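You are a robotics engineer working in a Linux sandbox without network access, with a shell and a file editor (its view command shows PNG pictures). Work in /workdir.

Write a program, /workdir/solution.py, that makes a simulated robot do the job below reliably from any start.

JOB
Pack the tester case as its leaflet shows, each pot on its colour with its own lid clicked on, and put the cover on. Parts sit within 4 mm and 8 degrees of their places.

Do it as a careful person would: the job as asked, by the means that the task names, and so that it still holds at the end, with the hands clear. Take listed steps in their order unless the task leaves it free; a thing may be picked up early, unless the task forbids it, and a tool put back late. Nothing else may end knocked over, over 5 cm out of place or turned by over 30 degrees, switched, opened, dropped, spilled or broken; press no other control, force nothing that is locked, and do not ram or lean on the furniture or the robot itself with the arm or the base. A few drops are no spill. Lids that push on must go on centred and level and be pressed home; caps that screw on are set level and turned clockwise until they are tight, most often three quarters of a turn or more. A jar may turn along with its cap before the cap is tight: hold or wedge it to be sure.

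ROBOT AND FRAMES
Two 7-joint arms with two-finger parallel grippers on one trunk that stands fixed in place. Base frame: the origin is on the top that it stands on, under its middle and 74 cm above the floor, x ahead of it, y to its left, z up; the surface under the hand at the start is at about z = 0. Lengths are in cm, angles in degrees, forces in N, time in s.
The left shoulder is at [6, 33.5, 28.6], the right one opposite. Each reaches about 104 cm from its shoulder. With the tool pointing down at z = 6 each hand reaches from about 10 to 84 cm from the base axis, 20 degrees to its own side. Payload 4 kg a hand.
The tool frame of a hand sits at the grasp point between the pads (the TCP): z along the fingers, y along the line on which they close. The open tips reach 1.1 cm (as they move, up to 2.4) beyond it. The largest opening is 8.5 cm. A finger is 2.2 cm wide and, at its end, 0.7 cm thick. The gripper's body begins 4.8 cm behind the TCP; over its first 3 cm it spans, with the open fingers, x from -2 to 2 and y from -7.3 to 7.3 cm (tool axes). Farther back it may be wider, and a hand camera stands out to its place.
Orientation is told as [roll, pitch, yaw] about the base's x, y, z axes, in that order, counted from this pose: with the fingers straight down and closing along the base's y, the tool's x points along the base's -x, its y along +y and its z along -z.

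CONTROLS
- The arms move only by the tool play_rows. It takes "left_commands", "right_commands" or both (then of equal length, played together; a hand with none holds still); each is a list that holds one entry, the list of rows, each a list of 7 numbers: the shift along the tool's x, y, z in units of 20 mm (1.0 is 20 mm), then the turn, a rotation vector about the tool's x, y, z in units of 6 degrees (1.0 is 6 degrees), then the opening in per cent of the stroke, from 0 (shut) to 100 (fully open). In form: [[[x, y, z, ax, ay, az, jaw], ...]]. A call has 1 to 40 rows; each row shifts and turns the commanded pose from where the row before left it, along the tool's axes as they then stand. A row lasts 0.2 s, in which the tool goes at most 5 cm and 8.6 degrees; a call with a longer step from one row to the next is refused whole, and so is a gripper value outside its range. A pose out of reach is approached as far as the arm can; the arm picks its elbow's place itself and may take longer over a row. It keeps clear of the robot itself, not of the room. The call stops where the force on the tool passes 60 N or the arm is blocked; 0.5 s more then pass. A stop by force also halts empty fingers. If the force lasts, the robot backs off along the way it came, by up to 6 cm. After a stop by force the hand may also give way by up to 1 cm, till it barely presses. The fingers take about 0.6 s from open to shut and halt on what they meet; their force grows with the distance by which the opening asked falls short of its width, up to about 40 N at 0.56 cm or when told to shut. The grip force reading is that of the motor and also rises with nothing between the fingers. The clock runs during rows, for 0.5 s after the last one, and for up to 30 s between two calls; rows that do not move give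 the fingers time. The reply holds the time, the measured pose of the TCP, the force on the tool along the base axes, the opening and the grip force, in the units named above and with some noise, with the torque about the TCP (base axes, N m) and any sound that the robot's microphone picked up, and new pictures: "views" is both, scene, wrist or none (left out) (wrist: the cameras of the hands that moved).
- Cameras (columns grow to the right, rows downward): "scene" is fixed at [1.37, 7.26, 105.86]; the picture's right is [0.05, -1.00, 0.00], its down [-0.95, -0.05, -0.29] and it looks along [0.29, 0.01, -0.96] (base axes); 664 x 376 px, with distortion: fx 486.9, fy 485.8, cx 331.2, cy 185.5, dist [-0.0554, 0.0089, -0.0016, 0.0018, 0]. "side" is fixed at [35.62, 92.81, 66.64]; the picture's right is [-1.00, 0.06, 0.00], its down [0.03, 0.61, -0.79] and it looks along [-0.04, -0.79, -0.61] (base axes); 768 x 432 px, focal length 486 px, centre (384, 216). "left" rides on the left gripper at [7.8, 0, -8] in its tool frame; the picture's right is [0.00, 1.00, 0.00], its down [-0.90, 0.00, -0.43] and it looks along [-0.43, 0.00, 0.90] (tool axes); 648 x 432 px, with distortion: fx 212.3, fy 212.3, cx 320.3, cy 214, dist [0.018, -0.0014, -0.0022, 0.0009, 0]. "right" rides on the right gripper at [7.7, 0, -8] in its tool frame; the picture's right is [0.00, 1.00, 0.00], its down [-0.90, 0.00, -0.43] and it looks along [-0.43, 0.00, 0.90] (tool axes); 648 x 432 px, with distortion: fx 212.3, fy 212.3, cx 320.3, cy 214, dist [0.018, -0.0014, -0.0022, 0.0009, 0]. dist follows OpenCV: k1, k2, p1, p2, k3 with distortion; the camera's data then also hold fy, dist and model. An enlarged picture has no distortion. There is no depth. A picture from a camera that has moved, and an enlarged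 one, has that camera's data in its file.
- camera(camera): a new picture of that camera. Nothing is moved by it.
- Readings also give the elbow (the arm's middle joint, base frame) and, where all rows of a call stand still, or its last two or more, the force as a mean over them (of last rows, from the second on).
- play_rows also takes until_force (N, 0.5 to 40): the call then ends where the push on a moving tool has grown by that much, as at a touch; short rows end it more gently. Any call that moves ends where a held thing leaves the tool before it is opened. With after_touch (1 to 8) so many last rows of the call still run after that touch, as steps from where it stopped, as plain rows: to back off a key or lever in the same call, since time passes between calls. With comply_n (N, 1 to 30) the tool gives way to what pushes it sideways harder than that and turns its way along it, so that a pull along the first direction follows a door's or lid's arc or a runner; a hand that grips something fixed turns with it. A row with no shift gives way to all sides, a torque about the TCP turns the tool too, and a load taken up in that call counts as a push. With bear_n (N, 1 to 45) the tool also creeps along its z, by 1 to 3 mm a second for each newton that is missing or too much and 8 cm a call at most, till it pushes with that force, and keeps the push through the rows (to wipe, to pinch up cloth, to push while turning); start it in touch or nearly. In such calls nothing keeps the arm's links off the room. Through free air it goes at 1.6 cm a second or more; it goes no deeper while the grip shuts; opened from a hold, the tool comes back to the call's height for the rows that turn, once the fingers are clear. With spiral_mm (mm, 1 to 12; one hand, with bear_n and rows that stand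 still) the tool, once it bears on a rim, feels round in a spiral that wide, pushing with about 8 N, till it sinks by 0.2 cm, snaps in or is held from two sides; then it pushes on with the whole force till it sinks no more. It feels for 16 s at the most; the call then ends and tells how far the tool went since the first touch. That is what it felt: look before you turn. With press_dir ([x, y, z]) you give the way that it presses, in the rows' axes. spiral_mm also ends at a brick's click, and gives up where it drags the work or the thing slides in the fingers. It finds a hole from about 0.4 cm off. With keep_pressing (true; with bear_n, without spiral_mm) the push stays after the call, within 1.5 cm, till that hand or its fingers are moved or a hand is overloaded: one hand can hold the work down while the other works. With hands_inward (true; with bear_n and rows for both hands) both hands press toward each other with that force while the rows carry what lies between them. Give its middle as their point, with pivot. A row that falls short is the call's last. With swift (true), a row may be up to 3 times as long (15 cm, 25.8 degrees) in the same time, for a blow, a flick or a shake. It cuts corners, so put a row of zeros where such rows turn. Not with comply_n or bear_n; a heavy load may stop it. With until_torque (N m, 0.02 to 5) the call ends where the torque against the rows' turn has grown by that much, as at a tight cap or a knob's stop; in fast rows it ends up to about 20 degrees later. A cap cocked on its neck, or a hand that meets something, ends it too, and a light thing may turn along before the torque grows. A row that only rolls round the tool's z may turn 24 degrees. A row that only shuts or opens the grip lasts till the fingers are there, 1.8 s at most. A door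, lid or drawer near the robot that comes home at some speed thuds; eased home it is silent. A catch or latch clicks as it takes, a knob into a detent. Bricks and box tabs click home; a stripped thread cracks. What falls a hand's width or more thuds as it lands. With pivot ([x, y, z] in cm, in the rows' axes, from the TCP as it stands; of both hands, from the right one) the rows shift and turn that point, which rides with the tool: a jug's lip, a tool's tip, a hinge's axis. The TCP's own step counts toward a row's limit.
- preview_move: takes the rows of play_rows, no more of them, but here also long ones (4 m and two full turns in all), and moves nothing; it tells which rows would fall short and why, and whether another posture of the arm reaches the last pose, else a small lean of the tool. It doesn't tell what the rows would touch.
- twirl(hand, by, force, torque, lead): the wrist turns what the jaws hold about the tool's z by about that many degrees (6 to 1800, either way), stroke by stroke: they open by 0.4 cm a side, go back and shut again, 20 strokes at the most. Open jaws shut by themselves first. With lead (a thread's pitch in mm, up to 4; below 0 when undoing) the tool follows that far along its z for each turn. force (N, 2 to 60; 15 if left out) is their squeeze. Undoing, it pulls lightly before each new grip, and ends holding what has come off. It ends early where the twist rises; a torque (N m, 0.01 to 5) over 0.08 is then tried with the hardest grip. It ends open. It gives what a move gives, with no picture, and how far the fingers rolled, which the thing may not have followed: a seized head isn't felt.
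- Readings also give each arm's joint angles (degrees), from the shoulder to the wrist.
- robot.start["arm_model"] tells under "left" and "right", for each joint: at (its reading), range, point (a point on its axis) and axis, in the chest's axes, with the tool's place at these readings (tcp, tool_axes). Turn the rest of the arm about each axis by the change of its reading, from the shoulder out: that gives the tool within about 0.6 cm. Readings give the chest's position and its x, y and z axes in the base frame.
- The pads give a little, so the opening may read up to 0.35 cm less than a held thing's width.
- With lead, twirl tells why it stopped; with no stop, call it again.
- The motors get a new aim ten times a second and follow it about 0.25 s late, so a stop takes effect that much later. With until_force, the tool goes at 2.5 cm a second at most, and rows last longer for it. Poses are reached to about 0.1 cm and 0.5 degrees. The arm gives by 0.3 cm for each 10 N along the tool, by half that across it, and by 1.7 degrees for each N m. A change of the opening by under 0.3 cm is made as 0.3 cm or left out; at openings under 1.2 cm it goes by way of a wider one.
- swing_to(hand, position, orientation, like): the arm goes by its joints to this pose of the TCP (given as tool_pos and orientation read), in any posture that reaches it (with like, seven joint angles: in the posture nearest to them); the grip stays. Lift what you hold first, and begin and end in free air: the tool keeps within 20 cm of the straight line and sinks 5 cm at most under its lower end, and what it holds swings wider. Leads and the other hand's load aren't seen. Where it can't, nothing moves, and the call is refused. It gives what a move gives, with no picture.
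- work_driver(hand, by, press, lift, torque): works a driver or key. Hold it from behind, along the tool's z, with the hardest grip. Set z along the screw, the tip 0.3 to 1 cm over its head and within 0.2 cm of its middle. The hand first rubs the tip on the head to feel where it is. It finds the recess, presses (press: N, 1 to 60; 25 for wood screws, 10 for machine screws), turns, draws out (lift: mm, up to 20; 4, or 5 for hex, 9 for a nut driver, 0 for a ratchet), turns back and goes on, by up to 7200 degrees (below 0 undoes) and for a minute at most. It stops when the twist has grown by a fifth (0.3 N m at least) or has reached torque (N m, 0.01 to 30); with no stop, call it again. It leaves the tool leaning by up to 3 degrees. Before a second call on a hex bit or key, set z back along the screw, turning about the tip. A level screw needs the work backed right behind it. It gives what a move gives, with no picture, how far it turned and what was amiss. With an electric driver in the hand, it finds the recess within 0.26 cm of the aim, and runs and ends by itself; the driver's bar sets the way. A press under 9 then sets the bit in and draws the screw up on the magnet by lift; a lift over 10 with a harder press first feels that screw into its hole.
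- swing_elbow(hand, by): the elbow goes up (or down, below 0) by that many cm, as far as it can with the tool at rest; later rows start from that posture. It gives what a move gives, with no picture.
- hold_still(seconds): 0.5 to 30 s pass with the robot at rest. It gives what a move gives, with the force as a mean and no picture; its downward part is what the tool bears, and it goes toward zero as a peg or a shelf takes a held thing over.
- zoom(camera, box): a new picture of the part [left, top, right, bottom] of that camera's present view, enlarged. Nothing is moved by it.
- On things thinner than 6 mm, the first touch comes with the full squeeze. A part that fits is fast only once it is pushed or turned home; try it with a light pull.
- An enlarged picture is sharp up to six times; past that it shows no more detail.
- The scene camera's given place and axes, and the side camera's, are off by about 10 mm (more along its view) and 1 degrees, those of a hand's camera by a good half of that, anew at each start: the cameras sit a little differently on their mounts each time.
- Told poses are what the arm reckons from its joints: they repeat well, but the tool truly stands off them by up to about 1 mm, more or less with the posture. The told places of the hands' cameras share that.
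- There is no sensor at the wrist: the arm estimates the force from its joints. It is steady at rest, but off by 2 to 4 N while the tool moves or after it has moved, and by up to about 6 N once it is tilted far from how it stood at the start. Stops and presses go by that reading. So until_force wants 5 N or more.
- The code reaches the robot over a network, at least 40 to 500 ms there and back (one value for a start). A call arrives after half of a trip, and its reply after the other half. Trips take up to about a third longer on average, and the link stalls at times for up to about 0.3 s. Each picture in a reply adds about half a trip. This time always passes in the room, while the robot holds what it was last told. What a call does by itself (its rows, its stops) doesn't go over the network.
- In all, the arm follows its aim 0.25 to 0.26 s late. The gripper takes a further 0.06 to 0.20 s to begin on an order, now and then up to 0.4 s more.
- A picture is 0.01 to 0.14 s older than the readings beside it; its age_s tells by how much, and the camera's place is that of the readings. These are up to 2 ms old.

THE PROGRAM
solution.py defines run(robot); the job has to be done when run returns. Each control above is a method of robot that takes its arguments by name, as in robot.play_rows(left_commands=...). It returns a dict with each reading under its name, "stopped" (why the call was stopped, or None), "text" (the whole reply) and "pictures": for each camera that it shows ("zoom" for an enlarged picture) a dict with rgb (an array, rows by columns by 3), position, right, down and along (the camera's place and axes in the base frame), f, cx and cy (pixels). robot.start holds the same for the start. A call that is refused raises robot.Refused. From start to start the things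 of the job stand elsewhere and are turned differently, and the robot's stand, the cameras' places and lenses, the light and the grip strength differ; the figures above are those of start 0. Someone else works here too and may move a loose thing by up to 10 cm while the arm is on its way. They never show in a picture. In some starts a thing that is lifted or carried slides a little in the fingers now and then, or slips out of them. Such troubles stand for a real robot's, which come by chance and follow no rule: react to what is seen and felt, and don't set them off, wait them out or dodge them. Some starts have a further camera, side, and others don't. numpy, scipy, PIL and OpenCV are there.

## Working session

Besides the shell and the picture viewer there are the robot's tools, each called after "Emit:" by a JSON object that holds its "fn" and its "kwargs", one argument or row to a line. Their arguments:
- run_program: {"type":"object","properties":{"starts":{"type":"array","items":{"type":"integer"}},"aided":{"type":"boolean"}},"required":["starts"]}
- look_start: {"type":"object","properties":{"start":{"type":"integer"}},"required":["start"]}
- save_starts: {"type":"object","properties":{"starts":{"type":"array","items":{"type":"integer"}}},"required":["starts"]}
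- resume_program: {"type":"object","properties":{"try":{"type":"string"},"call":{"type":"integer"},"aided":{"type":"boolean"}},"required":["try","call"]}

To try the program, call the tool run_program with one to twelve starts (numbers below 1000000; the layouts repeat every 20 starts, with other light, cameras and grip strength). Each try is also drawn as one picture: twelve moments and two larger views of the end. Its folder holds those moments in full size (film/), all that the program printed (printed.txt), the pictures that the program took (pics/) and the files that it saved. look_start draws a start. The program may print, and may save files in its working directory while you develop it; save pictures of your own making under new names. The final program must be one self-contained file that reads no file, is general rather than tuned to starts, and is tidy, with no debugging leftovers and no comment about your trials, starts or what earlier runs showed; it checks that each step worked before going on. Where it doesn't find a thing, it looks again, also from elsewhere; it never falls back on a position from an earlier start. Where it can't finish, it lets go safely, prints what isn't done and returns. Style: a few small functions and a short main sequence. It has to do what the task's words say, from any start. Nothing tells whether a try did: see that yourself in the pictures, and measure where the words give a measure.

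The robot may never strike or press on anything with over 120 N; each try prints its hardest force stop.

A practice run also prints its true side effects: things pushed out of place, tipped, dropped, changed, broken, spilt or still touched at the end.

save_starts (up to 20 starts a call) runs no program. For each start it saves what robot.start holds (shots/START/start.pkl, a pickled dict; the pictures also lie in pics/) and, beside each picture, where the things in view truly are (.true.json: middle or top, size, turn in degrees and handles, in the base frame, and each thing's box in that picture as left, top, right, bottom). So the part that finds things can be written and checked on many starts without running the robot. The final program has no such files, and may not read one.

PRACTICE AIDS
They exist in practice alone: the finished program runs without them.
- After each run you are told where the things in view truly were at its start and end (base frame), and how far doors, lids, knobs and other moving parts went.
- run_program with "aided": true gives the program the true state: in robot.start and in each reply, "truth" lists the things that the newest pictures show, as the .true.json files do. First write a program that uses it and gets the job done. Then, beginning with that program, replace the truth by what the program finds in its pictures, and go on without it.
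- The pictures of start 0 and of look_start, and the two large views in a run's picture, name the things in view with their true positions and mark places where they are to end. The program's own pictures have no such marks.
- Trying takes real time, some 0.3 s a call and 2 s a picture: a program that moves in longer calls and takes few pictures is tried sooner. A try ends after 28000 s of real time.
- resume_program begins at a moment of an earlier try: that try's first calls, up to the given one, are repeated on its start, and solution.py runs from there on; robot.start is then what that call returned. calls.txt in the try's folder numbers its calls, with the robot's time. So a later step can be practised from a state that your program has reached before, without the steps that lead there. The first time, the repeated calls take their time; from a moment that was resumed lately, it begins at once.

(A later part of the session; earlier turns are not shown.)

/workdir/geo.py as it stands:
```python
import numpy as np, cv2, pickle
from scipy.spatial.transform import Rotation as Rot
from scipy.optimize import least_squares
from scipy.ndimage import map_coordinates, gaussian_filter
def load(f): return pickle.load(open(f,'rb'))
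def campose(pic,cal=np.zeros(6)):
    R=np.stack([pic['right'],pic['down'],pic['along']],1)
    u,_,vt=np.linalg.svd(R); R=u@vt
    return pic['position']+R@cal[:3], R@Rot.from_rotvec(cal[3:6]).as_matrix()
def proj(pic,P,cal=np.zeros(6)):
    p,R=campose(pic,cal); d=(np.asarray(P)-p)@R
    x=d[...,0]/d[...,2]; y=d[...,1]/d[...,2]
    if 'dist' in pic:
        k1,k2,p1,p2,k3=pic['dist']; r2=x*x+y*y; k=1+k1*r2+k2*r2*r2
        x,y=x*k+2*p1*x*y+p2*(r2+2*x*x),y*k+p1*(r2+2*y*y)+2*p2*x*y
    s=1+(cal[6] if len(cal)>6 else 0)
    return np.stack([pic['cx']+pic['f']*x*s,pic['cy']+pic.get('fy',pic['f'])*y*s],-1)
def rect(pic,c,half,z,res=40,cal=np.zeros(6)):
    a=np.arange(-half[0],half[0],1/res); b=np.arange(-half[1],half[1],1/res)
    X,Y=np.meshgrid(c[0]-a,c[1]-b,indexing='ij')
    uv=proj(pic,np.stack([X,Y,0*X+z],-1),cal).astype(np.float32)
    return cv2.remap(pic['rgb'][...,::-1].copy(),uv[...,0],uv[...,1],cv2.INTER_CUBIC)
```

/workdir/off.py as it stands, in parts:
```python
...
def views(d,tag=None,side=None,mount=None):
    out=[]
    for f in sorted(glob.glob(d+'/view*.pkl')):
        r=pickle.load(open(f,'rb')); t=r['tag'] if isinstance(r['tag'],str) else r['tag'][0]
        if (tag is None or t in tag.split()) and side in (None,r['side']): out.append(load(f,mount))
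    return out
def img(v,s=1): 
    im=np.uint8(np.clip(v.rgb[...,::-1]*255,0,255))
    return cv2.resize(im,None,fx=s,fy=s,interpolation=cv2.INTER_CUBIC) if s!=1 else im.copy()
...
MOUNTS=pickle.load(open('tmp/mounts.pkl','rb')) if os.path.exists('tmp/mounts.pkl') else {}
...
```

```bash
cd /workdir && cat src/c_vision.py src/f_finding.py
```

```text
# ---------------------------------------------------------------- vision

CROWD = 3


def evidence(hsv, ranges):
    """From -1 to 1: how well these colours lie within the ranges of a paint."""
    away = abs(hsv - np.mean(ranges, -1))
    away[..., 0] = 180 - abs(180 - away[..., 0])
    return np.clip(((np.ptp(ranges, axis=-1) / 2 - away) / (3, .05, .05)).min(-1), -1, 1)


def camera_pose(picture):
    return from_axes([picture[axis] for axis in ('right', 'down', 'along')], picture['position'])


class View:
    """A picture of a hand camera, without distortion and with the hand's own parts masked."""

    def __init__(self, picture, arm):
        self.f, self.centre, rgb = picture['f'], np.array([picture['cx'], picture['cy']]), picture['rgb']
        if 'dist' in picture:
            lens = np.array([[self.f, 0, picture['cx']], [0, self.f, picture['cy']], [0, 0, 1]])
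            rgb = cv2.undistort(rgb, lens, np.array(picture['dist'], float))
        self.rgb = cv2.GaussianBlur(np.float32(rgb * arm.gains / 255), (0, 0), .8)
        self.hsv = cv2.cvtColor(self.rgb, cv2.COLOR_RGB2HSV)
        self.told = camera_pose(picture)
        self.camera = self.told @ arm.mount
        self.eye = self.camera[:3, 3]
        self.mask = np.pad(np.ones(np.subtract(rgb.shape[:2], 10), np.uint8), 5)
        for solid in finger_solids(arm.gap, .12) + PALM[:1]:
            outline = np.int32(self.project(carry(arm.pose, solid)))
            cv2.fillConvexPoly(self.mask, cv2.convexHull(outline), 0)

    def project(self, points):
        local = carry(inv(self.camera), points)
        return self.centre + self.f * local[..., :2] / local[..., 2:].clip(min=.5)

    def cast(self, pixels, height):
        """The points at this height that these pixels show."""
        rays = np.column_stack([(pixels - self.centre) / self.f, np.ones(len(pixels))]) @ self.camera[:3, :3].T
        return self.eye + rays * (height - self.eye[2]) / rays[:, 2:].clip(max=-.01)

    def pixels(self, points):
        column, row = np.moveaxis(self.project(points).round().astype(int), -1, 0)
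        return row.clip(0, self.mask.shape[0] - 1), column.clip(0, self.mask.shape[1] - 1)

    def blobs(self, paint, height):
        """Where patches of a paint lie, if they are at this height."""
        found = np.uint8(evidence(self.hsv, PAINTS[paint]) > 0) & self.mask
        _, _, sizes, middles = cv2.connectedComponentsWithStats(cv2.morphologyEx(found, cv2.MORPH_OPEN, np.ones((3, 3))))
        points = self.cast(middles[1:], height)
        return points[sizes[1:, -1] * (norm(points - self.eye, axis=1) / self.f) ** 2 > 1]

    def votes(self, shape, poses):
        """For each pose and sample dot: how much it shows, and how well its paint agrees."""
        dots = carry(poses, shape.dots)
        sight = self.eye - dots
        facing = (sight * (shape.dot_normals @ poses[..., :3, :3].swapaxes(-1, -2))).sum(-1) / norm(sight, axis=-1)
        at = self.pixels(dots)
        return facing.clip(min=0) * self.mask[at], evidence(self.hsv[at], shape.dot_ranges)

    def shows(self, points, thing, others):
        shown = self.mask[self.pixels(points)] > 0
        for other in others:
            if not other.shape.clear:
                shown &= ~other.hides(self.eye, points, -.1 if other is thing else .15)
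        return shown

    def match(self, thing, others, reach):
        """Points on the thing's visible edges, their normals in the picture, and the edges found there."""
        shape = thing.shape
        used, facing = shape.outline(carry(inv(thing.pose), self.eye[None]))
        used[used] = self.shows(carry(thing.pose, shape.edges[used]), thing, others)
        local, faces = shape.edges[used], shape.between[used]
        if not used.any():
            return local, local[:, :2], local[:, :2]
        points = carry(thing.pose, local)
        pixels = self.project(points)
        along = self.project(carry(thing.pose, local + .01 * shape.tangents[used])) - pixels
        normals = along[:, ::-1] * (1, -1) / (norm(along, axis=1, keepdims=True) + 1e-9)
        scale = self.f / norm(points - self.eye, axis=1, keepdims=True)
        span, steps = np.maximum(reach * scale, 2) * normals, np.linspace(-1, 1, 33)
        trail = pixels[:, None] + steps[:, None] * span[:, None]
        slope = norm(np.subtract(*self.beside(trail, normals * .7)), axis=-1)
        ahead, behind = self.beside(trail, normals * np.maximum(1.5, scale / 16), cv2.COLOR_RGB2HSV)
        sides = np.sign(((self.project(carry(thing.pose, shape.middles[faces])) - pixels[:, None]) * normals[:, None]).sum(-1))
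        change = [evidence(ahead, ranges) - evidence(behind, ranges) for ranges in shape.ranges[faces.T][:, :, None]]
        painted = ((sides * facing[used]).T[..., None] * change).sum(0).clip(-1, 2)
        peak = (slope[:, 1:-1] >= slope[:, :-2]) & (slope[:, 1:-1] >= slope[:, 2:]) & (slope[:, 1:-1] > .012)
        best = (peak * (slope ** .5 * np.exp(painted / 2 - steps ** 2))[:, 1:-1]).argmax(1)
        before, top, after = np.take_along_axis(slope, best[:, None] + np.arange(3), 1).T
        shift = steps[best + 1] + ((after - before) / (2 * top - before - after + 1e-9)).clip(-1, 1) / 32
        shift[~peak.any(1)] = 50
        apart = (pixels[:, None] - pixels) @ np.stack([normals, normals[:, ::-1] * (1, -1)], -1)
        crowded = (abs(abs(apart[..., 0]) - CROWD / 2 - .3) < CROWD / 2) & (abs(apart[..., 1]) < 3 * abs(apart[..., 0]))
        kept = ~crowded.any(1)
        return local[kept], (normals / np.maximum(reach / 4 * scale, .4))[kept], (pixels + shift[:, None] * span)[kept]

    def beside(self, trail, offset, code=None):
        sides = [cv2.remap(self.rgb, np.float32(trail + sign * offset[:, None]), None, cv2.INTER_CUBIC) for sign in (1, -1)]
        return [cv2.cvtColor(side, code) for side in sides] if code else sides


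def score(shape, poses, views):
    return sum(np.multiply(*view.votes(shape, poses)).sum(-1) for view in views)


def search(shape, poses, views, freedom, settle=lambda poses: poses):
    """The pose near one of these whose paints agree best with the views."""
    for spread in (1, .7, .45, .3, .2, .1):
        seeds = poses[np.arange(max(120, 12 * len(poses))) % len(poses)]
        changes = RANDOM.normal(0, spread, (len(seeds), len(freedom))) @ freedom
        poses = settle(np.concatenate([poses, nudge(seeds, changes)]))
        poses = poses[np.argsort(-score(shape, poses, views))[:int(3 + 12 * spread)]]
    return poses[0]


def agreement(thing, views, others):
    """How much of the thing the views show, and how well that agrees with its paints (-1 to 1)."""
    shown = agreed = 0
    for view in views:
        weights, votes = view.votes(thing.shape, thing.pose)
        weights *= view.shows(carry(thing.pose, thing.shape.dots), thing, others)
        shown, agreed = shown + weights.sum(), agreed + weights @ votes
    return shown, agreed / (shown + 1e-9)


def fit(thing, views, others, freedom, reach=.3):
    """Moves the thing onto the edges in the views. Returns the share of its edges that are met."""
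    start, amounts = thing.pose, np.zeros(len(freedom))
    probes = np.vstack([amounts, .01 * np.eye(len(freedom))])
    for span in (reach, reach * .6, max(reach * .3, .1), .1):
        matches = [view.match(thing, others, span) for view in views]
        for _ in range(4):
            poses = nudge(start, (amounts + probes) @ freedom)
            misses = np.hstack([((view.project(carry(poses, local)) - found) * normals).sum(-1)
                                for view, (local, normals, found) in zip(views, matches)])
            slopes, weights = (misses[1:] - misses[0]) / .01, .2 / (1 + misses[0] ** 2 / 4) ** 2
            amounts -= np.linalg.solve(slopes * weights @ slopes.T + np.eye(len(freedom)),
                                       slopes * weights @ misses[0] + amounts)
        thing.pose = nudge(start, amounts @ freedom)
    return np.sum(abs(misses[0]) < 2) / (misses.shape[1] + 5)


# ---------------------------------------------------------------- finding the parts

YAWS = about('z', np.arange(0, 360, 20))


def ground(bench, points, part=None):
    """The height of what lies under these points."""
    heights, cover = np.zeros(points.shape[:-1]), bench.parts[-1]
    for thing, half, top in ((bench.board, (16.5, 42.5), BOARD_TOP), (bench.case, (9.5, 11.3), FOAM_TOP)):
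        if thing.pose is not None and thing is not part:
            heights[(abs(carry(inv(thing.pose), points)[..., :2]) < half).all(-1)] = top
    return heights


def settled(bench, part, poses):
    """The poses, raised or lowered till the part touches the ground."""
    corners, poses = carry(poses, part.shape.corners), poses.copy()
    poses[..., 2, 3] += (ground(bench, corners) - corners[..., 2]).max(-1)
    return poses


def refit(bench, part, poses, views, spread=1.):
    """Fits the part to the views, starting from the best of these poses. Returns how sure the fit is."""
    shape, others = part.shape, [thing for thing in bench.things() if thing is not part] + [part]
    around = poses[0, :3, 3] + (shape.radius + spread) * cylinder(1, (0,))
    uneven = np.ptp(ground(bench, around)) > 0
    turn = 25 / shape.radius
    freedom = np.diag([.7, .7, 0, turn * uneven, turn * uneven, turn]) * spread
    part.pose = search(shape, poses, views, freedom, lambda poses: settled(bench, part, poses))
    support = fit(part, views, others, np.diag([.3, .3, .01 + .1 * uneven, turn / 2 * uneven, turn / 2 * uneven, turn / 2]))
    return support, *agreement(part, views, others)


def candidates(bench, part, views):
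    """Poses in which the views show a part like this one."""
    shape, spots, found = part.shape, [], []
    key = shape.dots[shape.dot_paints == shape.key].mean(0)
    height = shape.corners[:, 2].max() / 2 - shape.corners[:, 2].min() + key[2] / 2 + BOARD_TOP
    for spot in np.vstack([view.blobs(shape.key, height) for view in views]):
        on_table = -12 < spot[0] and bench.room.distance(spot[None] * (1, 1, 0))[0] > 0 and spot[1] < 75
        if on_table and all(norm(spot - other) > 1.5 for other in spots):
            spots.append(spot)
    for spot, rest in itertools.product(spots, part.rests):
        poses = settled(bench, part, frame(spot) @ YAWS @ rest @ frame(-key))
        seeing = [view for view in views if view.mask[view.pixels(spot)]]
        scores = score(shape, poses, seeing)
        weights = sum(view.votes(shape, poses[scores.argmax()])[0].sum() for view in seeing)
        if scores.max() > -.4 * weights:
            trial = copy.copy(part)
            found.append((*refit(bench, trial, poses[np.argsort(-scores)[:4]], seeing), trial.pose))
    return found
```

```bash
cd /workdir && cat src/d_arm.py src/e_bench.py
```

```text
# ---------------------------------------------------------------- arms

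FULL_GAP = 8.5
PALM = [cylinder(3.8, (-6.5, -13)), box((-5.8, 0), (-1.8, 1.8), (-7.2, -11.3)),
        box((6.4, 10.8), (-2.2, 2.2), (-7.5, -12)), box((0, 7.5), (-4.7, 4.7), (-13.5, -17))]
LINK_RADII = np.array([8.5, 6, 5.5, 6.5, 8.5, 6, 5, 5.5, 6.5, 5.5, 5.5, 8, 8])


def tip_reach(gap):
    """How far the finger tips stand beyond the TCP."""
    return np.sqrt(5.67 ** 2 - (gap / 2 - .54) ** 2) - 3.18


def finger_solids(gap, grown=0.):
    half, tip = gap / 2 - grown, tip_reach(gap) + grown
    pad = [(half, tip), (half + .75 + 2 * grown, tip), (half + 1.4, tip - 1.3), (half + 1.4, tip - 3.8), (half, tip - 3.8)]
    links = [(half + .2, tip - 3.8), (half + 1.4, tip - 3), (half + 3.1, tip - 4.8), (7, -6.5), (7, -9), (.7, -8)]
    return [np.array([(x, side * y, z) for y, z in section for x in (-wide - grown, wide + grown)])
            for side in (1, -1) for section, wide in ((pad, 1.1), (links, 1.8))]


def spread_points(solids):
    """Points at the corners of the solids and between them."""
    points = [a + share * (b - a) for solid in solids for a, b in itertools.combinations(solid, 2)
              for share in (0, .25, .5, .75, 1)]
    grid = np.array([point / (.35 if point[2] > -1.5 else 1.5) for point in points]).round()
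    return np.array(points)[np.unique(grid, axis=0, return_index=True)[1]]


class Arm:
    """One arm: its readings, its kinematics and its moves."""

    def __init__(self, robot, side):
        model, chest = robot.start['arm_model'][side], from_axes(robot.start['chest axes'], robot.start['chest position'])
        self.robot, self.side, self.mount, self.gains = robot, side, np.eye(4), np.ones(3)
        self.rest, self.limits = np.array(model['at']), np.array(model['range'])
        self.tool = chest @ from_axes(model['tool_axes'], model['tcp'])
        self.places, self.axes = carry(chest, np.array(model['point'])), model['axis'] @ chest[:3, :3].T
        self.twists = [np.vstack([np.column_stack([np.cross(np.eye(3), axis), np.cross(place, axis)]), np.zeros(4)])
                       for place, axis in zip(self.places, self.axes)]
        self.read(robot.start)
        self.opening, picture = FULL_GAP, robot.start['pictures'][side]
        self.camera_in_hand, self.parked = inv(self.pose) @ camera_pose(picture), self.angles
        view = View(picture, self)
        self.gains = WOOD_RGB / 255 / np.median(view.rgb[evidence(view.hsv, PAINTS['wood']) * view.mask > 0], 0)

    def read(self, reply):
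        self.reply, self.gap = reply, reply[self.side + '_finger_gap']
        self.angles = np.array(reply[self.side + '_joint angles'])
        turn = Rotation.from_euler('xyz', reply[self.side + '_orientation'], degrees=True).as_rotvec(degrees=True)
        self.pose = frame(reply[self.side + '_tool_pos'], turn) @ DOWN

    def chain(self, angles):
        """Tool poses, joint places and joint axes for rows of joint angles."""
        link, places, axes = np.tile(np.eye(4), (len(angles), 1, 1)), [], []
        for place, axis, twist, angle in zip(self.places, self.axes, self.twists, np.radians(angles - self.rest).T):
            places.append(link[:, :3, :3] @ place + link[:, :3, 3])
            axes.append(link[:, :3, :3] @ axis)
            link = link @ (np.eye(4) + np.sin(angle)[:, None, None] * twist + (1 - np.cos(angle))[:, None, None] * twist @ twist)
        return link @ self.tool, np.stack(places, 1), np.stack(axes, 1)

    def solve(self, poses, angles, steps, free=np.ones(7)):
        """Joint angles for the poses by least-norm steps, and whether they get there."""
        for _ in range(steps):
            tools, places, axes = self.chain(angles)
            error = np.hstack([(poses - tools)[:, :3, 3] / 100, np.radians(turn_of(poses @ inv(tools)))])
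            slopes = np.dstack([np.cross(axes, tools[:, None, :3, 3] - places) / 100, axes]) * free[:, None]
            step = np.degrees(slopes @ np.linalg.solve(slopes.swapaxes(1, 2) @ slopes + 1e-5 * np.eye(6), error[..., None]))[..., 0]
            angles = angles + step / np.maximum(1, abs(step).max(1, keepdims=True) / 35)
        return angles, norm(error, axis=1) < .005

    def upright(self, poses, swivel=0):
        """Joint angles for the poses with the elbow on top, and whether they get there."""
        x, y, _ = (carry(poses, np.array([[0, 0, -31.]]))[:, 0] - self.places[1]).T
        angles = np.tile([0, 20., swivel, 100, 0, 60, 0], (len(poses), 1))
        angles[:, 0] = np.degrees(np.arctan2(y, x)) * self.axes[0, 2] + swivel
        angles, reached = self.solve(poses, angles, 12, np.arange(7) != 2)
        return (angles + 180) % 360 - 180, reached

    def spheres(self, angles):
        """The middles of a row of spheres that enclose the arm."""
        tools, places, _ = self.chain(angles)
        ends = [places[:, 1], places[:, 3], places[:, 5], tools[:, :3, 3]]
        shares = [(k, share) for k in range(2) for share in (0, .25, .5, .75)] + [(2, s) for s in (0, .2, .4, .6, .8)]
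        return np.stack([ends[k] + share * (ends[k + 1] - ends[k]) for k, share in shares], 1)

    def play(self, poses, opening=None, rest=0, **options):
        """Takes the TCP through these poses, with the jaws at this opening."""
        self.opening = self.opening if opening is None else min(opening, FULL_GAP)
        corners = [self.pose, *poses, *[poses[-1]] * rest]
        path = np.concatenate([[self.pose], *map(line, corners, corners[1:])])
        steps = inv(path[:-1]) @ path[1:]
        rows = np.column_stack([steps[:, :3, 3] / 2, turn_of(steps) / 6, np.full(len(steps), 100 * self.opening / FULL_GAP)])
        for first in range(0, len(rows), 40):
            self.read(self.robot.play_rows(**{self.side + '_commands': [rows[first:first + 40].tolist()]}, **options))
            if self.reply['stopped']:
                break

    def swing(self, angles):
        """Goes by the joints to this posture."""
        pose = self.chain(angles[None])[0][0]
        orientation = Rotation.from_matrix((pose @ DOWN)[:3, :3]).as_euler('xyz', degrees=True)
        try:
            self.read(self.robot.swing_to(hand=self.side, position=pose[:3, 3].tolist(),
                                          orientation=orientation.tolist(), like=angles.tolist()))
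        except self.robot.Refused as refusal:
            raise Trouble(refusal)
        if self.reply['stopped']:
            raise Trouble(self.reply['stopped'])

    def view(self, points=None):
        """A new picture: the whole of it, or enlarged to show these points."""
        if points is None:
            return View(self.robot.camera(camera=self.side)['pictures'][self.side], self)
        whole = self.robot.start['pictures'][self.side]
        local = carry(inv(self.pose @ self.camera_in_hand @ self.mount), points)
        pixels = (whole['cx'], whole['cy']) + whole['f'] * local[:, :2] / local[:, 2:].clip(min=.5)
        size = np.array(whole['rgb'].shape[1::-1])
        half = size / 2 * np.clip((np.ptp(pixels, axis=0) / size).max(), 1 / 5, 1)
        middle = np.clip((pixels.min(0) + pixels.max(0)) / 2, half, size - half)
        edges = np.r_[middle - half, middle + half].astype(int).tolist()
        return View(self.robot.zoom(camera=self.side, box=edges)['pictures']['zoom'], self)


# ---------------------------------------------------------------- the bench and moves over it

FLAT = np.diag([1, 1, 0, 0, 0, 1.])[[0, 1, 5]]
JOINT_MARGINS = np.array([10, 6, 10, 3, 10, 6, 12])
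HAND_POINTS = spread_points(finger_solids(FULL_GAP) + finger_solids(3) + PALM)
OPEN_SPACE = np.array([32, 0, 0])
PARKING = {'left': (2, 50, 30), 'right': (8, -44, 30)}


def fixture(*solids):
    return Shape([block((1, 1), (0, 1), .1, '', '')], solids)


class Bench:
    """All that is known of the room, and moves of the arms that keep clear of it."""

    def __init__(self, robot):
        self.arms, self.busy = [Arm(robot, 'left'), Arm(robot, 'right')], None
        self.board, self.case = Thing('board', board_shape(), frame([36, 10, 0])), Thing('case', case_shape())
        leaflets = np.vstack([box((16.7, 40), (-44, 44), (0,)), box((31.5, 40), (-44, 44), (27,))])
        walls = box((-99, 99), (-99, -60.1), (0, 150)), box((36, 99), (-99, 99), (0, 150))
        self.room = Thing('room', fixture(leaflets, *walls), self.board.pose)
        pole = np.vstack([cylinder(2.2, (9,), (-2.4, 0)), cylinder(2.2, (80,), (-17, 0))])
        self.stand = Thing('stand', fixture(cylinder(5, (0, 7)), box((-13, 7.5), (-3, 3), (6.5, 11)), pole), np.eye(4))
        self.fixed = [Thing('table', fixture(box((-99, 99), (-99, 99), (-9, 0))), np.eye(4)), self.room, self.stand]
        self.fixed += [Thing('base', fixture(cylinder(4.8, (0, 22)), cylinder(7, (22, 34))), frame(arm.places[0] * (1, 1, 0)))
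                       for arm in self.arms]
        self.parts = leaflet()

    def things(self):
        return [thing for thing in [self.case] + self.parts if thing.pose is not None]

    def clearance(self, tools, points, skip=()):
        """For each obstacle and tool pose, the least distance from these points of the hand."""
        world, gaps = carry(tools, points), []
        for thing in self.fixed + [self.board] + self.things():
            if thing not in skip:
                corners, distance = thing.corners(), np.full(world.shape[:2], 4.)
                near = ((world > corners.min(0) - 4) & (world < corners.max(0) + 4)).all(-1)
                distance[near] = thing.distance(world[near]).clip(max=4)
                gaps.append(distance.min(1) - (thing in self.fixed[1:]))
        return np.array(gaps)

    def slack(self, arm, angles):
        """How well each posture keeps from the joints' limits, the room and the other arm; it is usable above 0."""
        other = self.arms[arm is self.arms[0]]
        spheres, limits = arm.spheres(angles), np.minimum(angles - arm.limits[:, 0], arm.limits[:, 1] - angles)
        apart = norm(spheres[:, :, None] - other.spheres(other.parked[None]), axis=-1) - LINK_RADII - LINK_RADII[:, None]
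        room = np.minimum(self.room.distance(spheres), self.stand.distance(spheres)) - LINK_RADII
        return np.column_stack([(limits - JOINT_MARGINS) / 4, (angles[:, 5] - 8) / 4, room[:, 1:11] - 1,
                                apart.min(2) - 3]).min(1)

    def postures(self, arm, tools):
        """The best joint angles for each tool pose, and their slack."""
        options = [arm.upright(tools, swivel) for swivel in (20, 50, -10)]
        slacks = np.array([np.where(reached, self.slack(arm, angles), -9) for angles, reached in options])
        best, index = slacks.clip(max=4).argmax(0), np.arange(len(tools))
        return np.array([angles for angles, _ in options])[best, index], slacks[best, index]

    def swing_is_free(self, arm, first, last, load, floor):
        angles = np.linspace(first, last, 4 + int(abs(last - first).max() / 5))
        tools, slack = arm.chain(angles)[0], self.slack(arm, angles)
        stray = tools[:, :3, 3] - np.linspace(*tools[[0, -1], :3, 3], len(tools))
        gaps = self.clearance(tools, load).min(0)
        return (slack.min() >= min(0, slack[0] - .3) and gaps.min() >= min(1, gaps[0] - .2) and stray[:, 2].min() > -4
                and norm(stray, axis=1).max() < 17 and carry(tools, load)[..., 2].min() > floor - 1)

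    def route(self, arm, start, goal, load=HAND_POINTS, floor=11):
        """Postures that lead from above the start posture to above the goal posture by free swings, or None."""
        tools = arm.chain(np.array([start, goal]))[0]
        for bend, extra in itertools.product((0, .01, .4, .8), (0, 3.5, 8, 16)):
            tops = np.array([raised(tool, max(0, floor + extra - carry(tool, load)[:, 2].min())) for tool in tools])
            stops, reached = arm.solve(tops, np.array([start, goal]), 5)
            if bend:
                via, middle = arm.chain(stops.mean(0)[None])[0], tops[:, :3, 3].mean(0)
                via[0, :3, 3] = middle + bend * (OPEN_SPACE - middle) * (1, 1, 0) + (0, 0, extra / 2)
                (angles,), (slack,) = self.postures(arm, via)
                stops, reached = np.insert(stops, 1, angles, 0), reached & (slack > 0)
            if reached.all() and all(self.swing_is_free(arm, *leg, load, floor) for leg in zip(stops, stops[1:])):
                return stops

    def travel(self, arm, goal, opening=None, **load):
        """Lifts the hand, swings it across and lowers it to the goal."""
        stops = self.route(arm, arm.angles, self.postures(arm, goal[None])[0][0], **load)
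        if stops is None:
            raise Trouble(f'the {arm.side} hand has no free way')
        lift = (arm.chain(np.array([arm.angles, stops[0]]))[0][:, 2, 3]) @ (-1, 1)
        if lift > .2:
            self.move(arm, [raised(arm.pose, lift)])
        for angles in stops[1:]:
            arm.swing(angles)
        self.move(arm, [goal], opening)

    def move(self, arm, path, opening=None):
        arm.play(path, opening, rest=1)
        if arm.reply['stopped'] or norm((arm.pose - path[-1])[:3, 3]) > 1:
            raise Trouble(f'the {arm.side} hand did not get through: {arm.reply["stopped"]}')

    def best_pose(self, arm, tools, costs=0):
        """The easiest of these poses in free air."""
        slack = np.minimum(self.postures(arm, tools)[1], self.clearance(tools, HAND_POINTS).min(0) * 2 - 3)
        if slack.max() < 0:
            raise Trouble(f'the {arm.side} hand cannot get there')
        return tools[np.argmin(np.where(slack < 0, 99, costs + 2 * np.exp(-slack / 2)))]

    def park(self, arm):
        yaws = np.arange(90, 271, 45)
        self.travel(arm, self.best_pose(arm, self.board.pose @ frame(PARKING[arm.side]) @ about('z', yaws) @ DOWN, abs(yaws - 180) / 200))
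        arm.parked, self.busy = arm.angles, None

    def use(self, arm):
        """Gets the other arm out of the way."""
        if self.busy not in (arm, None):
            self.park(self.busy)
        self.busy = arm

    def aim(self, arm, target, distance, yaw=180):
        """Brings the hand camera over the target."""
        self.use(arm)
        turns = np.array(list(itertools.product((0, -20, 20), (0, -20, 20), range(-150, 181, 30))))
        sight = carry(arm.camera_in_hand, distance * np.array([[0, -.24, .97]]))[0]
        tools = frame(target) @ about('z', yaw + turns[:, 2]) @ DOWN @ frame(turn=turns * (1, 1, 0)) @ frame(-sight)
        self.travel(arm, self.best_pose(arm, tools, abs(turns) @ (.04, .04, .02)), opening=FULL_GAP)

    def find_case(self, views):
        """Looks for the case by the colours of its wells."""
        case, spots = self.case, np.vstack([view.blobs('blue', FLOOR) for view in views]) * (1, 1, 0)
        seeds = about('z', np.arange(0, 360, 15)) @ frame(np.negative(WELLS[4] + (0,)))
        if len(spots):
            poses = products(frame(spots), seeds)
            poses = poses[np.argsort(-score(case.shape, poses, views))[:12]]
            case.pose = search(case.shape, poses, views, FLAT * [[.8], [.8], [6]])
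            if fit(case, views, [case], np.diag([1, 1, 1, 1, 1, 2]), 1) > .4 and agreement(case, views, [])[1] > .5:
                return True
        case.pose = None
        return False

    def find_board(self, views):
        board, freedom = self.board, FLAT * [[3], [3], [1]]
        board.pose = search(board.shape, board.pose[None], views, freedom)
        fit(board, views, self.things(), freedom, 1.5)
        self.room.pose = board.pose

    def calibrate(self, arm):
        """Finds how the hand camera sits on its mount, from views of the case from three sides."""
        case, views, seen = self.case, [], []
        middle, (x, y, _) = case.pose[:3, 3] + (0, 0, FOAM_TOP), case.pose[:3, 3] - arm.places[0]
        for side, aside, distance in ((100, 8, 30), (35, 0, 21), (-35, -8, 30), (-100, 0, 21))[::int(-np.sign(arm.angles[6] * arm.axes[0, 2] + .001))]:
            self.aim(arm, middle + (0, aside, 0), distance, 180 + np.degrees(np.arctan2(y, x)) - side)
            view = arm.view(carry(frame(middle), box((-14, 14), (-14, 14), (0,))))
            if self.find_case([view]):
                views.append(view)
                seen.append(view.project(case.corners()[:16]))
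                last = case.pose
        if len(views) < 2:
            raise Trouble('the case cannot be made out')

        def misses(x):
            for view in views:
                view.camera = view.told @ frame(x[:3], x[3:6])
            case.pose = frame([*x[6:8], 0], [0, 0, x[8]])
            return np.r_[np.ravel([view.project(case.corners()[:16]) for view in views]) - np.ravel(seen), x[:6] / 4]

        x = least_squares(misses, np.r_[np.zeros(6), last[:2, 3], turn_of(last)[2]], loss='soft_l1').x
        arm.mount = frame(x[:3], x[3:6])
        return misses(x)
```

```bash
cd /workdir && cat src/dev.py src/x_collect.py off.py t_find.py fake.py build.sh
```

```text
# ================================================================ development only
import pickle, time, traceback
np.set_printoptions(precision=2, suppress=True, linewidth=220)
_log = open('log.txt', 'w')
def log(*a): print(*a, file=_log, flush=True)
def P6(p): return None if p is None else np.r_[p[:3, 3], turn_of(p)]
class Spy:
    def __init__(s, robot):
        s.robot, s.start, s.Refused, s.n, s.truth, s.t = robot, robot.start, robot.Refused, 0, {}, 0
    def __getattr__(s, name):
        def call(**k):
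            r = getattr(s.robot, name)(**k); s.n += 1; s.t = r.get('time_s', s.t)
            s.last = r
            h = k.get('hand') or k.get('camera') or ('left' if 'left_commands' in k else 'right')
            rows = k.get(h + '_commands', [[]])[0]
            if name in ('play_rows', 'swing_to'):
                log(f'  [{s.n}] {s.t:.1f} {name[:5]} {h[0]} n={len(rows)}', {a: b for a, b in k.items() if a in ('until_force', 'bear_n')} or '',
                    r[h + '_tool_pos'], r[h + '_orientation'], 'q', np.round(r[h + '_joint angles']).astype(int).tolist(), 'F', r[h + '_wrist_force'], 'gap', r[h + '_finger_gap'],
                    r['stopped'] or '', r.get('heard') or '', np.round(k['like']) if 'like' in k else '')
            elif name == 'preview_move': log(f'  [{s.n}] preview', r['text'][:200])
            return r
        return call
_init = View.__init__
_count = itertools.count()
TAG = ['start']
SPY = [None]
def _view(self, picture, arm):
    _init(self, picture, arm)
    self.number = next(_count)
    rec = dict(picture, rgb=cv2.imencode('.jpg', picture['rgb'], [1, 97, cv2.IMWRITE_JPEG_SAMPLING_FACTOR, cv2.IMWRITE_JPEG_SAMPLING_FACTOR_444])[1], side=arm.side, pose=arm.pose, gap=arm.gap, mount=arm.mount, gains=arm.gains, tag=TAG[0],
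               truth=getattr(SPY[0], 'last', {}).get('truth') if 'last' in SPY[0].__dict__ else None, call=SPY[0].n)
    pickle.dump(rec, open(f'view{self.number:03d}.pkl', 'wb'))
    log(f'  view {self.number} {TAG[0]} f={self.f:.0f}')
View.__init__ = _view


def run(robot):
    robot = SPY[0] = Spy(robot)
    B = Bench(robot); L, R = B.arms
    try:
        TAG[0] = 'first'
        B.aim(L, (30, 12, 0), 44)
        v = L.view()
        log('case', B.find_case([v]), P6(B.case.pose))
        B.board.pose = B.room.pose = frame(B.case.pose[:3, 3] * (1, 1, 0) + (5.2, 0, 0))
        views = []; T = list(robot.start['truth']) + list(robot.last['truth'])
        for arm, stations in ((R, [(-2, -27), (-28, None)]), (L, [(-27, 2), (-2, 0), (-2, 27)])):
            TAG[0] = 'cal'
            m = B.calibrate(arm); log('cal', arm.side, P6(arm.mount), P6(B.case.pose), abs(m).mean(), abs(m).max())
            for dx, dy in stations:
                TAG[0] = 'survey'
                t = B.board.pose[:3, 3] + (dx, dy or 0, 0)
                if dy is None: t[1] = -17
                B.aim(arm, t, 35); views.append(arm.view()); T += robot.last['truth']
        B.find_board(views); log('board', P6(B.board.pose)[[0, 1, 5]], robot.t)
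        pickle.dump(dict(case=B.case.pose, board=B.board.pose), open('scene.pkl', 'wb'))
        TAG[0] = 'slots'
        rng = np.random.default_rng(int(abs(T[0]['centre'][0] * 100)))
        for at in ((-5, 6, 3.3), (-5, -6, 3.3)):
            c = carry(B.case.pose, np.array([at]))[0]
            B.aim(L, c, 19, rng.uniform(30, 270)); L.view(carry(frame(c), box((-6.5, 6.5), (-6.5, 6.5), (0,))))
        U = []
        for t in T:
            if not any(u['name'] == t['name'] and norm(np.subtract(u['centre'], t['centre'])) < 1 for u in U): U.append(t)
        rng = np.random.default_rng(int(abs(U[0]['centre'][0] * 100)))
        pick = [t for t in U if t['tilt'] > 5 or t['centre'][0] < 9]
        for kind in ('tester', 'lid', 'lid', 'roller', 'brush', 'swatch', 'cover'):
            c = [t for t in U if kind in t['name'] and t not in pick]
            if c: pick.append(c[rng.integers(len(c))])
        for t in sorted(pick, key=lambda t: -t['centre'][1]):
            c = np.array(t['centre']); arm = R if c[1] < 0 else L
            TAG[0] = ('close', t['name'], t['centre'])
            try:
                B.aim(arm, c, 24 if 'cover' in t['name'] else 21, 180 + np.degrees(np.arctan2(*(c - arm.places[0])[1::-1])) + rng.uniform(-80, 80))
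            except Trouble as e:
                print(t['name'], c, e); continue
            r = max(t['size']) / 2 + 2
            arm.view(carry(frame(c), box((-r, r), (-r, r), (0,))))
    except Exception:
        log(traceback.format_exc()); print(traceback.format_exc()[-300:])
import pickle,glob,types,os
from core import *
np.set_printoptions(precision=2, suppress=True, linewidth=200)
def P6(p): return None if p is None else np.r_[p[:3, 3], turn_of(p)]
def load(f, mount=None):
    r=pickle.load(open(f,'rb')); r['rgb']=cv2.imdecode(r['rgb'],1)
    arm=types.SimpleNamespace(gains=r['gains'],mount=r['mount'] if mount is None else mount[r['side']],gap=r['gap'],pose=r['pose'])
    v=View(r,arm); v.rec=r; v.file=f; v.tag=r['tag']; v.side=r['side']; return v
def views(d,tag=None,side=None,mount=None):
    out=[]
    for f in sorted(glob.glob(d+'/view*.pkl')):
        r=pickle.load(open(f,'rb')); t=r['tag'] if isinstance(r['tag'],str) else r['tag'][0]
        if (tag is None or t in tag.split()) and side in (None,r['side']): out.append(load(f,mount))
    return out
def img(v,s=1): 
    im=np.uint8(np.clip(v.rgb[...,::-1]*255,0,255))
    return cv2.resize(im,None,fx=s,fy=s,interpolation=cv2.INTER_CUBIC) if s!=1 else im.copy()
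def draw(im,v,thing,others=(),s=1,col=(0,255,0)):
    used=thing.shape.outline(carry(inv(thing.pose),v.eye[None]))[0]
    p=carry(thing.pose,thing.shape.edges[used]); p=p[v.shows(p,thing,list(others) or [thing])]
    for q in (v.project(p)+.5)*s-.5: cv2.circle(im,(int(q[0]*16),int(q[1]*16)),8,col,-1,cv2.LINE_AA,4)
    return im
NEW=sorted(glob.glob('runs/010_start*'))
DIRS=['runs/008_start0']+['runs/009_start%d'%i for i in (1,4,6,8,11,15,18)]
MOUNTS=pickle.load(open('tmp/mounts.pkl','rb')) if os.path.exists('tmp/mounts.pkl') else {}
def resid(v,t,others=None,s=1.5,gain=15,reach=.12):
    l,n,f=v.match(t,others or [t],reach); n=n/norm(n,axis=1,keepdims=True); p=v.project(carry(t.pose,l)); r=((f-p)*n).sum(-1)
    im=img(v,s)
    for a,b,c in zip(p,n,r):
        a=(a+.5)*s-.5
        if abs(c)<8: cv2.line(im,tuple(np.int32(a*16)),tuple(np.int32((a+b*c*gain)*16)),(0,255,255),1,cv2.LINE_AA,4)
        cv2.circle(im,tuple(np.int32(a*16)),20,(0,0,255) if abs(c)>=8 else (0,255,0),-1,cv2.LINE_AA,4)
    return im
from truth import truth
def closeups(word):
    for d in NEW:
        T=truth(int(d.split('start')[1]))
        for f in sorted(glob.glob(d+'/view*.pkl')):
            tag=pickle.load(open(f,'rb'))['tag']
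            if tag[0]=='close' and word in tag[1]:
                t=[t for t in T if t['centre']==tag[2]]
                if t: yield load(f,MOUNTS[d]),t[0]
def tpose(t): return frame(t['centre'],[0,0,t['yaw']+180*('swatch' in t['name'])])
def dims(make,x0,word,free=np.diag([.3,.3,.1,.1,.1,1]),step=.05,rounds=3,sel=lambda t:t['tilt']<1):
    """fits the shape's dimensions by coordinate search on the robust edge cost"""
    from scipy.spatial import cKDTree
    D=[(v,tpose(t)) for v,t in closeups(word) if sel(t)]; x=np.array(x0,float)
    for r in range(rounds):
        shape=make(*x); H=np.eye(len(x))*1e-3; g=np.zeros(len(x)); S=[];M=[];Q=[]
        alts=[make(*(x+step*e)) for e in np.eye(len(x))]
        for v,p in D:
            th=Thing('',shape,p); S.append(fit(th,[v],[th],free,.3)); Q.append(P6(inv(p)@th.pose)); l,n,f=v.match(th,[th],.12); n=n/norm(n,axis=1,keepdims=True)
            k=cKDTree(shape.edges).query(l)[1]; px=v.project(carry(th.pose,l)); res=((px-f)*n).sum(-1); J=[]
            for a in alts:
                d=(a.quadmid-shape.quadmid)[shape.edge_ids[k]]
                J.append(((v.project(carry(th.pose,l+d))-px)*n).sum(-1)/step)
            P=np.array([((v.project(carry(nudge(th.pose,.01*e),l))-px)*n).sum(-1)/.01 for e in free]); J=np.array(J); w=1/(1+(res/1.)**2)**2
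            A=P*w@P.T+np.eye(len(free))*3; Bm=J*w@P.T
            H+=J*w@J.T-Bm@np.linalg.solve(A,Bm.T); g+=J*w@res; M.append(np.median(abs(res)))
        x-=np.linalg.solve(H+np.eye(len(x))*5,g); print(word,x.round(3).tolist(),'support',np.mean(S).round(2),np.min(S).round(2),'px',np.mean(M).round(2),np.mean(Q,0),np.std(Q,0))
    return x
_se=Shape.sample_edges
def _se2(self,quads,paints,sides):
    _se(self,quads,paints,sides)
    starts=quads[sides[:,0],0]; runs=quads[sides[:,0],sides[:,2]]-starts; ends=np.cumsum(norm(runs,axis=1))
    self.edge_ids=np.searchsorted(ends,np.arange(0,ends[-1],.1+self.radius/40),'right'); self.quadmid=starts+runs/2
Shape.sample_edges=_se2
from fake import *
import time,sys
def bench_for(d):
    i=int(d.split('start')[1]); F=Fake(i); B=F.B=Bench(F); B.case.pose=MOUNTS[d]['case']; B.board.pose=B.room.pose=B.case.pose@frame([5.5,0,0]); return B,truth(i)
def tname(n): return n.replace('tester','pot').replace('mini ','').replace('case ','')
if __name__=='__main__':
  for d in NEW[int(sys.argv[1]):int(sys.argv[2])]:
    B,T=bench_for(d); V=views(d,'survey',mount=MOUNTS[d]); t0=time.time(); seen=set()
    for p in B.parts:
        if p.name in seen: continue
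        seen.add(p.name); C=sorted(candidates(B,p,V),key=lambda c:-c[2]); tt=[t for t in T if tname(t['name'])==p.name]
        print(d[-2:],p.name,len(C),' | '.join('%.2f %.0f %.2f e%.1f t%.0f'%(s,n,a,min([norm(P[:3,3]-t['centre']) for t in tt],default=-1),tilt(P)) for s,n,a,P in C[:4]),[t['tilt'] for t in tt])
    print(time.time()-t0)
# kinematic stand-in for the robot: no pictures
from off import *
class Fake:
    Refused=RuntimeError
    def __init__(s,i):
        s.start=pickle.load(open(f'shots/{i}/start.pkl','rb')); s.r=dict(s.start); s.t=0; s.verbose=False; s.swings=0
    def set(s,arm,q):
        T=arm.chain(q[None])[0][0]
        s.r=dict(s.r,stopped=None); h=arm.side
        s.r[h+'_joint angles']=q; s.r[h+'_tool_pos']=T[:3,3]; s.r[h+'_orientation']=Rotation.from_matrix((T@DOWN)[:3,:3]).as_euler('xyz',degrees=True)
        if s.verbose: print('   ',h,T[:3,3],s.r[h+'_orientation'],q.round())
        return s.r
    def swing_to(s,hand,position,orientation,like):
        arm=s.B.arms[hand=='right']; s.swings+=1; s.t+=2.5+abs(like-arm.angles).max()/35; return s.set(arm,np.array(like))
    def play_rows(s,left_commands=None,right_commands=None,**k):
        arm=s.B.arms[left_commands is None]; q=arm.angles[None]; T=arm.pose
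        for r in (left_commands or right_commands)[0]:
            T=T@frame(np.array(r[:3])*2,np.array(r[3:6])*6); q=arm.solve(T[None],q,3)[0]; s.t+=.2
        s.t+=.7
        return s.set(arm,q[0])
CASEY={}
#!/bin/bash
cd /workdir; cat src/[a-w]_*.py > core.py; cat core.py src/dev.py "$@" > solution.py; python -m py_compile solution.py
```

View /workdir/start0/pics/000_scene.png

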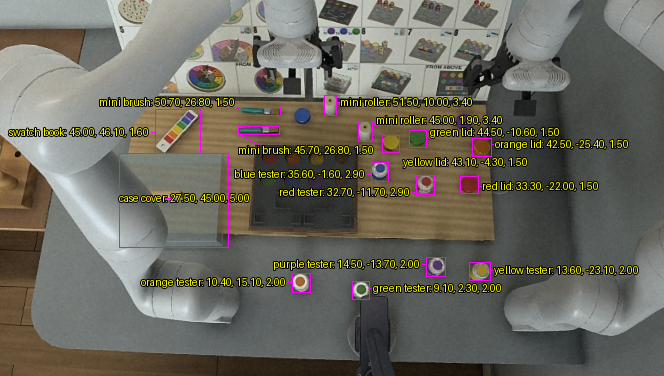

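```bash
cd /workdir && cat mont.py truth.py col.py | head -60; ls runs/010_start10 | head -50; python - <<'E'
from off import *
for d in ['runs/010_start10']:
    V=views(d,'survey',mount=MOUNTS[d])
    ims=[img(v) for v in V]+[img(views(d,'first',mount=MOUNTS[d])[0])]
    cv2.imwrite('tmp/a.png',np.vstack([np.hstack(ims[:2]),np.hstack(ims[2:4]),np.hstack(ims[4:6])]))
E
```

```text
import sys, cv2, numpy as np
def mont(files, cols, out, scale=1.0, labels=None):
    ims=[cv2.imread(f) if isinstance(f,str) else f for f in files]
    ims=[cv2.resize(i,None,fx=scale,fy=scale,interpolation=cv2.INTER_CUBIC if scale>1 else cv2.INTER_AREA) for i in ims]
    h=max(i.shape[0] for i in ims); w=max(i.shape[1] for i in ims)
    rows=(len(ims)+cols-1)//cols
    M=np.zeros((rows*h,cols*w,3),np.uint8)
    for k,i in enumerate(ims):
        i=i.copy()
        if labels: cv2.putText(i,str(labels[k]),(5,20),0,0.6,(0,255,255),2)
        M[k//cols*h:k//cols*h+i.shape[0],k%cols*w:k%cols*w+i.shape[1]]=i
    cv2.imwrite(out,M)
if __name__=='__main__':
    mont(sys.argv[4:],int(sys.argv[2]),sys.argv[1],float(sys.argv[3]),[f.split('/')[-1] for f in sys.argv[4:]])
import json,glob
def truth(i):
    out=[]
    for f in sorted(glob.glob(f'shots/{i}/pics/*.true.json')):
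        for t in json.load(open(f))['things']:
            if not any(o['name']==t['name'] and o['centre']==t['centre'] for o in out): out.append(t)
    return out
from geo import *
import json
rows={}
for i in range(20):
    s=load(f'shots/{i}/start.pkl')
    for c in ('left','right'):
        p=s['pictures'][c]; T=json.load(open(f'shots/{i}/pics/000_{c}.true.json'))['things']
        def at(u,v,r=2):
            u,v=int(u),int(v)
            if not(r<u<648-r and r<v<235): return None
            return np.median(p['rgb'][v-r:v+r+1,u-r:u+r+1].reshape(-1,3),0)
        for t in T:
            if 'box' in t and ('lid' in t['name'] or 'roller' in t['name']):
                b=t['box']; x=at((b[0]+b[2])/2,(b[1]+b[3])/2,2 if 'lid' in t['name'] else 5)
                if x is not None: rows.setdefault(t['name'],[]).append(x)
        hsv=cv2.cvtColor(cv2.blur(p['rgb'][:200],(5,5)),cv2.COLOR_RGB2HSV_FULL).reshape(-1,3).astype(float); px=cv2.blur(p['rgb'][:200],(5,5)).reshape(-1,3)
        k=(hsv[:,1]>80)&(hsv[:,0]>14)&(hsv[:,0]<35)&(hsv[:,2]>90); rows.setdefault('wood',[]).append(np.median(px[k],0))
        k=(hsv[:,1]<60)&(hsv[:,2]>70); rows.setdefault('grey',[]).append(np.median(px[k],0))
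for n,v in rows.items():
    v=np.array(v,np.float32); h=cv2.cvtColor(v[None]/255,cv2.COLOR_RGB2HSV)[0]
    h[:,0]=(h[:,0]+40)%360-40
    print(n,len(v),'hue',np.percentile(h[:,0],[0,10,50,90,100]).round(),'sat',np.percentile(h[:,1],[0,10,50,90,100]).round(2),'val',np.percentile(h[:,2],[0,50,100]).round(2))
print(np.array(rows['grey']).astype(int).tolist())
from mont import *
mont([cv2.imread(f'shots/{i}/pics/000_{c}.png')[:250] for i,c in [(1,'left'),(2,'right'),(4,'right'),(5,'left'),(8,'right'),(9,'left'),(10,'left'),(13,'right'),(14,'left'),(15,'right'),(17,'left'),(19,'right')]],3,'tmp/m.png',.95)
calls.txt
film
film.png
log.txt
pics
printed.txt
scene.pkl
solution.py
view000.pkl
view001.pkl
view002.pkl
view003.pkl
view004.pkl
view005.pkl
view006.pkl
view007.pkl
view008.pkl
view009.pkl
view010.pkl
view011.pkl
view012.pkl
view013.pkl
view014.pkl
view015.pkl
view016.pkl
view017.pkl
view018.pkl
view019.pkl
view020.pkl
view021.pkl
view022.pkl
view023.pkl
view024.pkl
```

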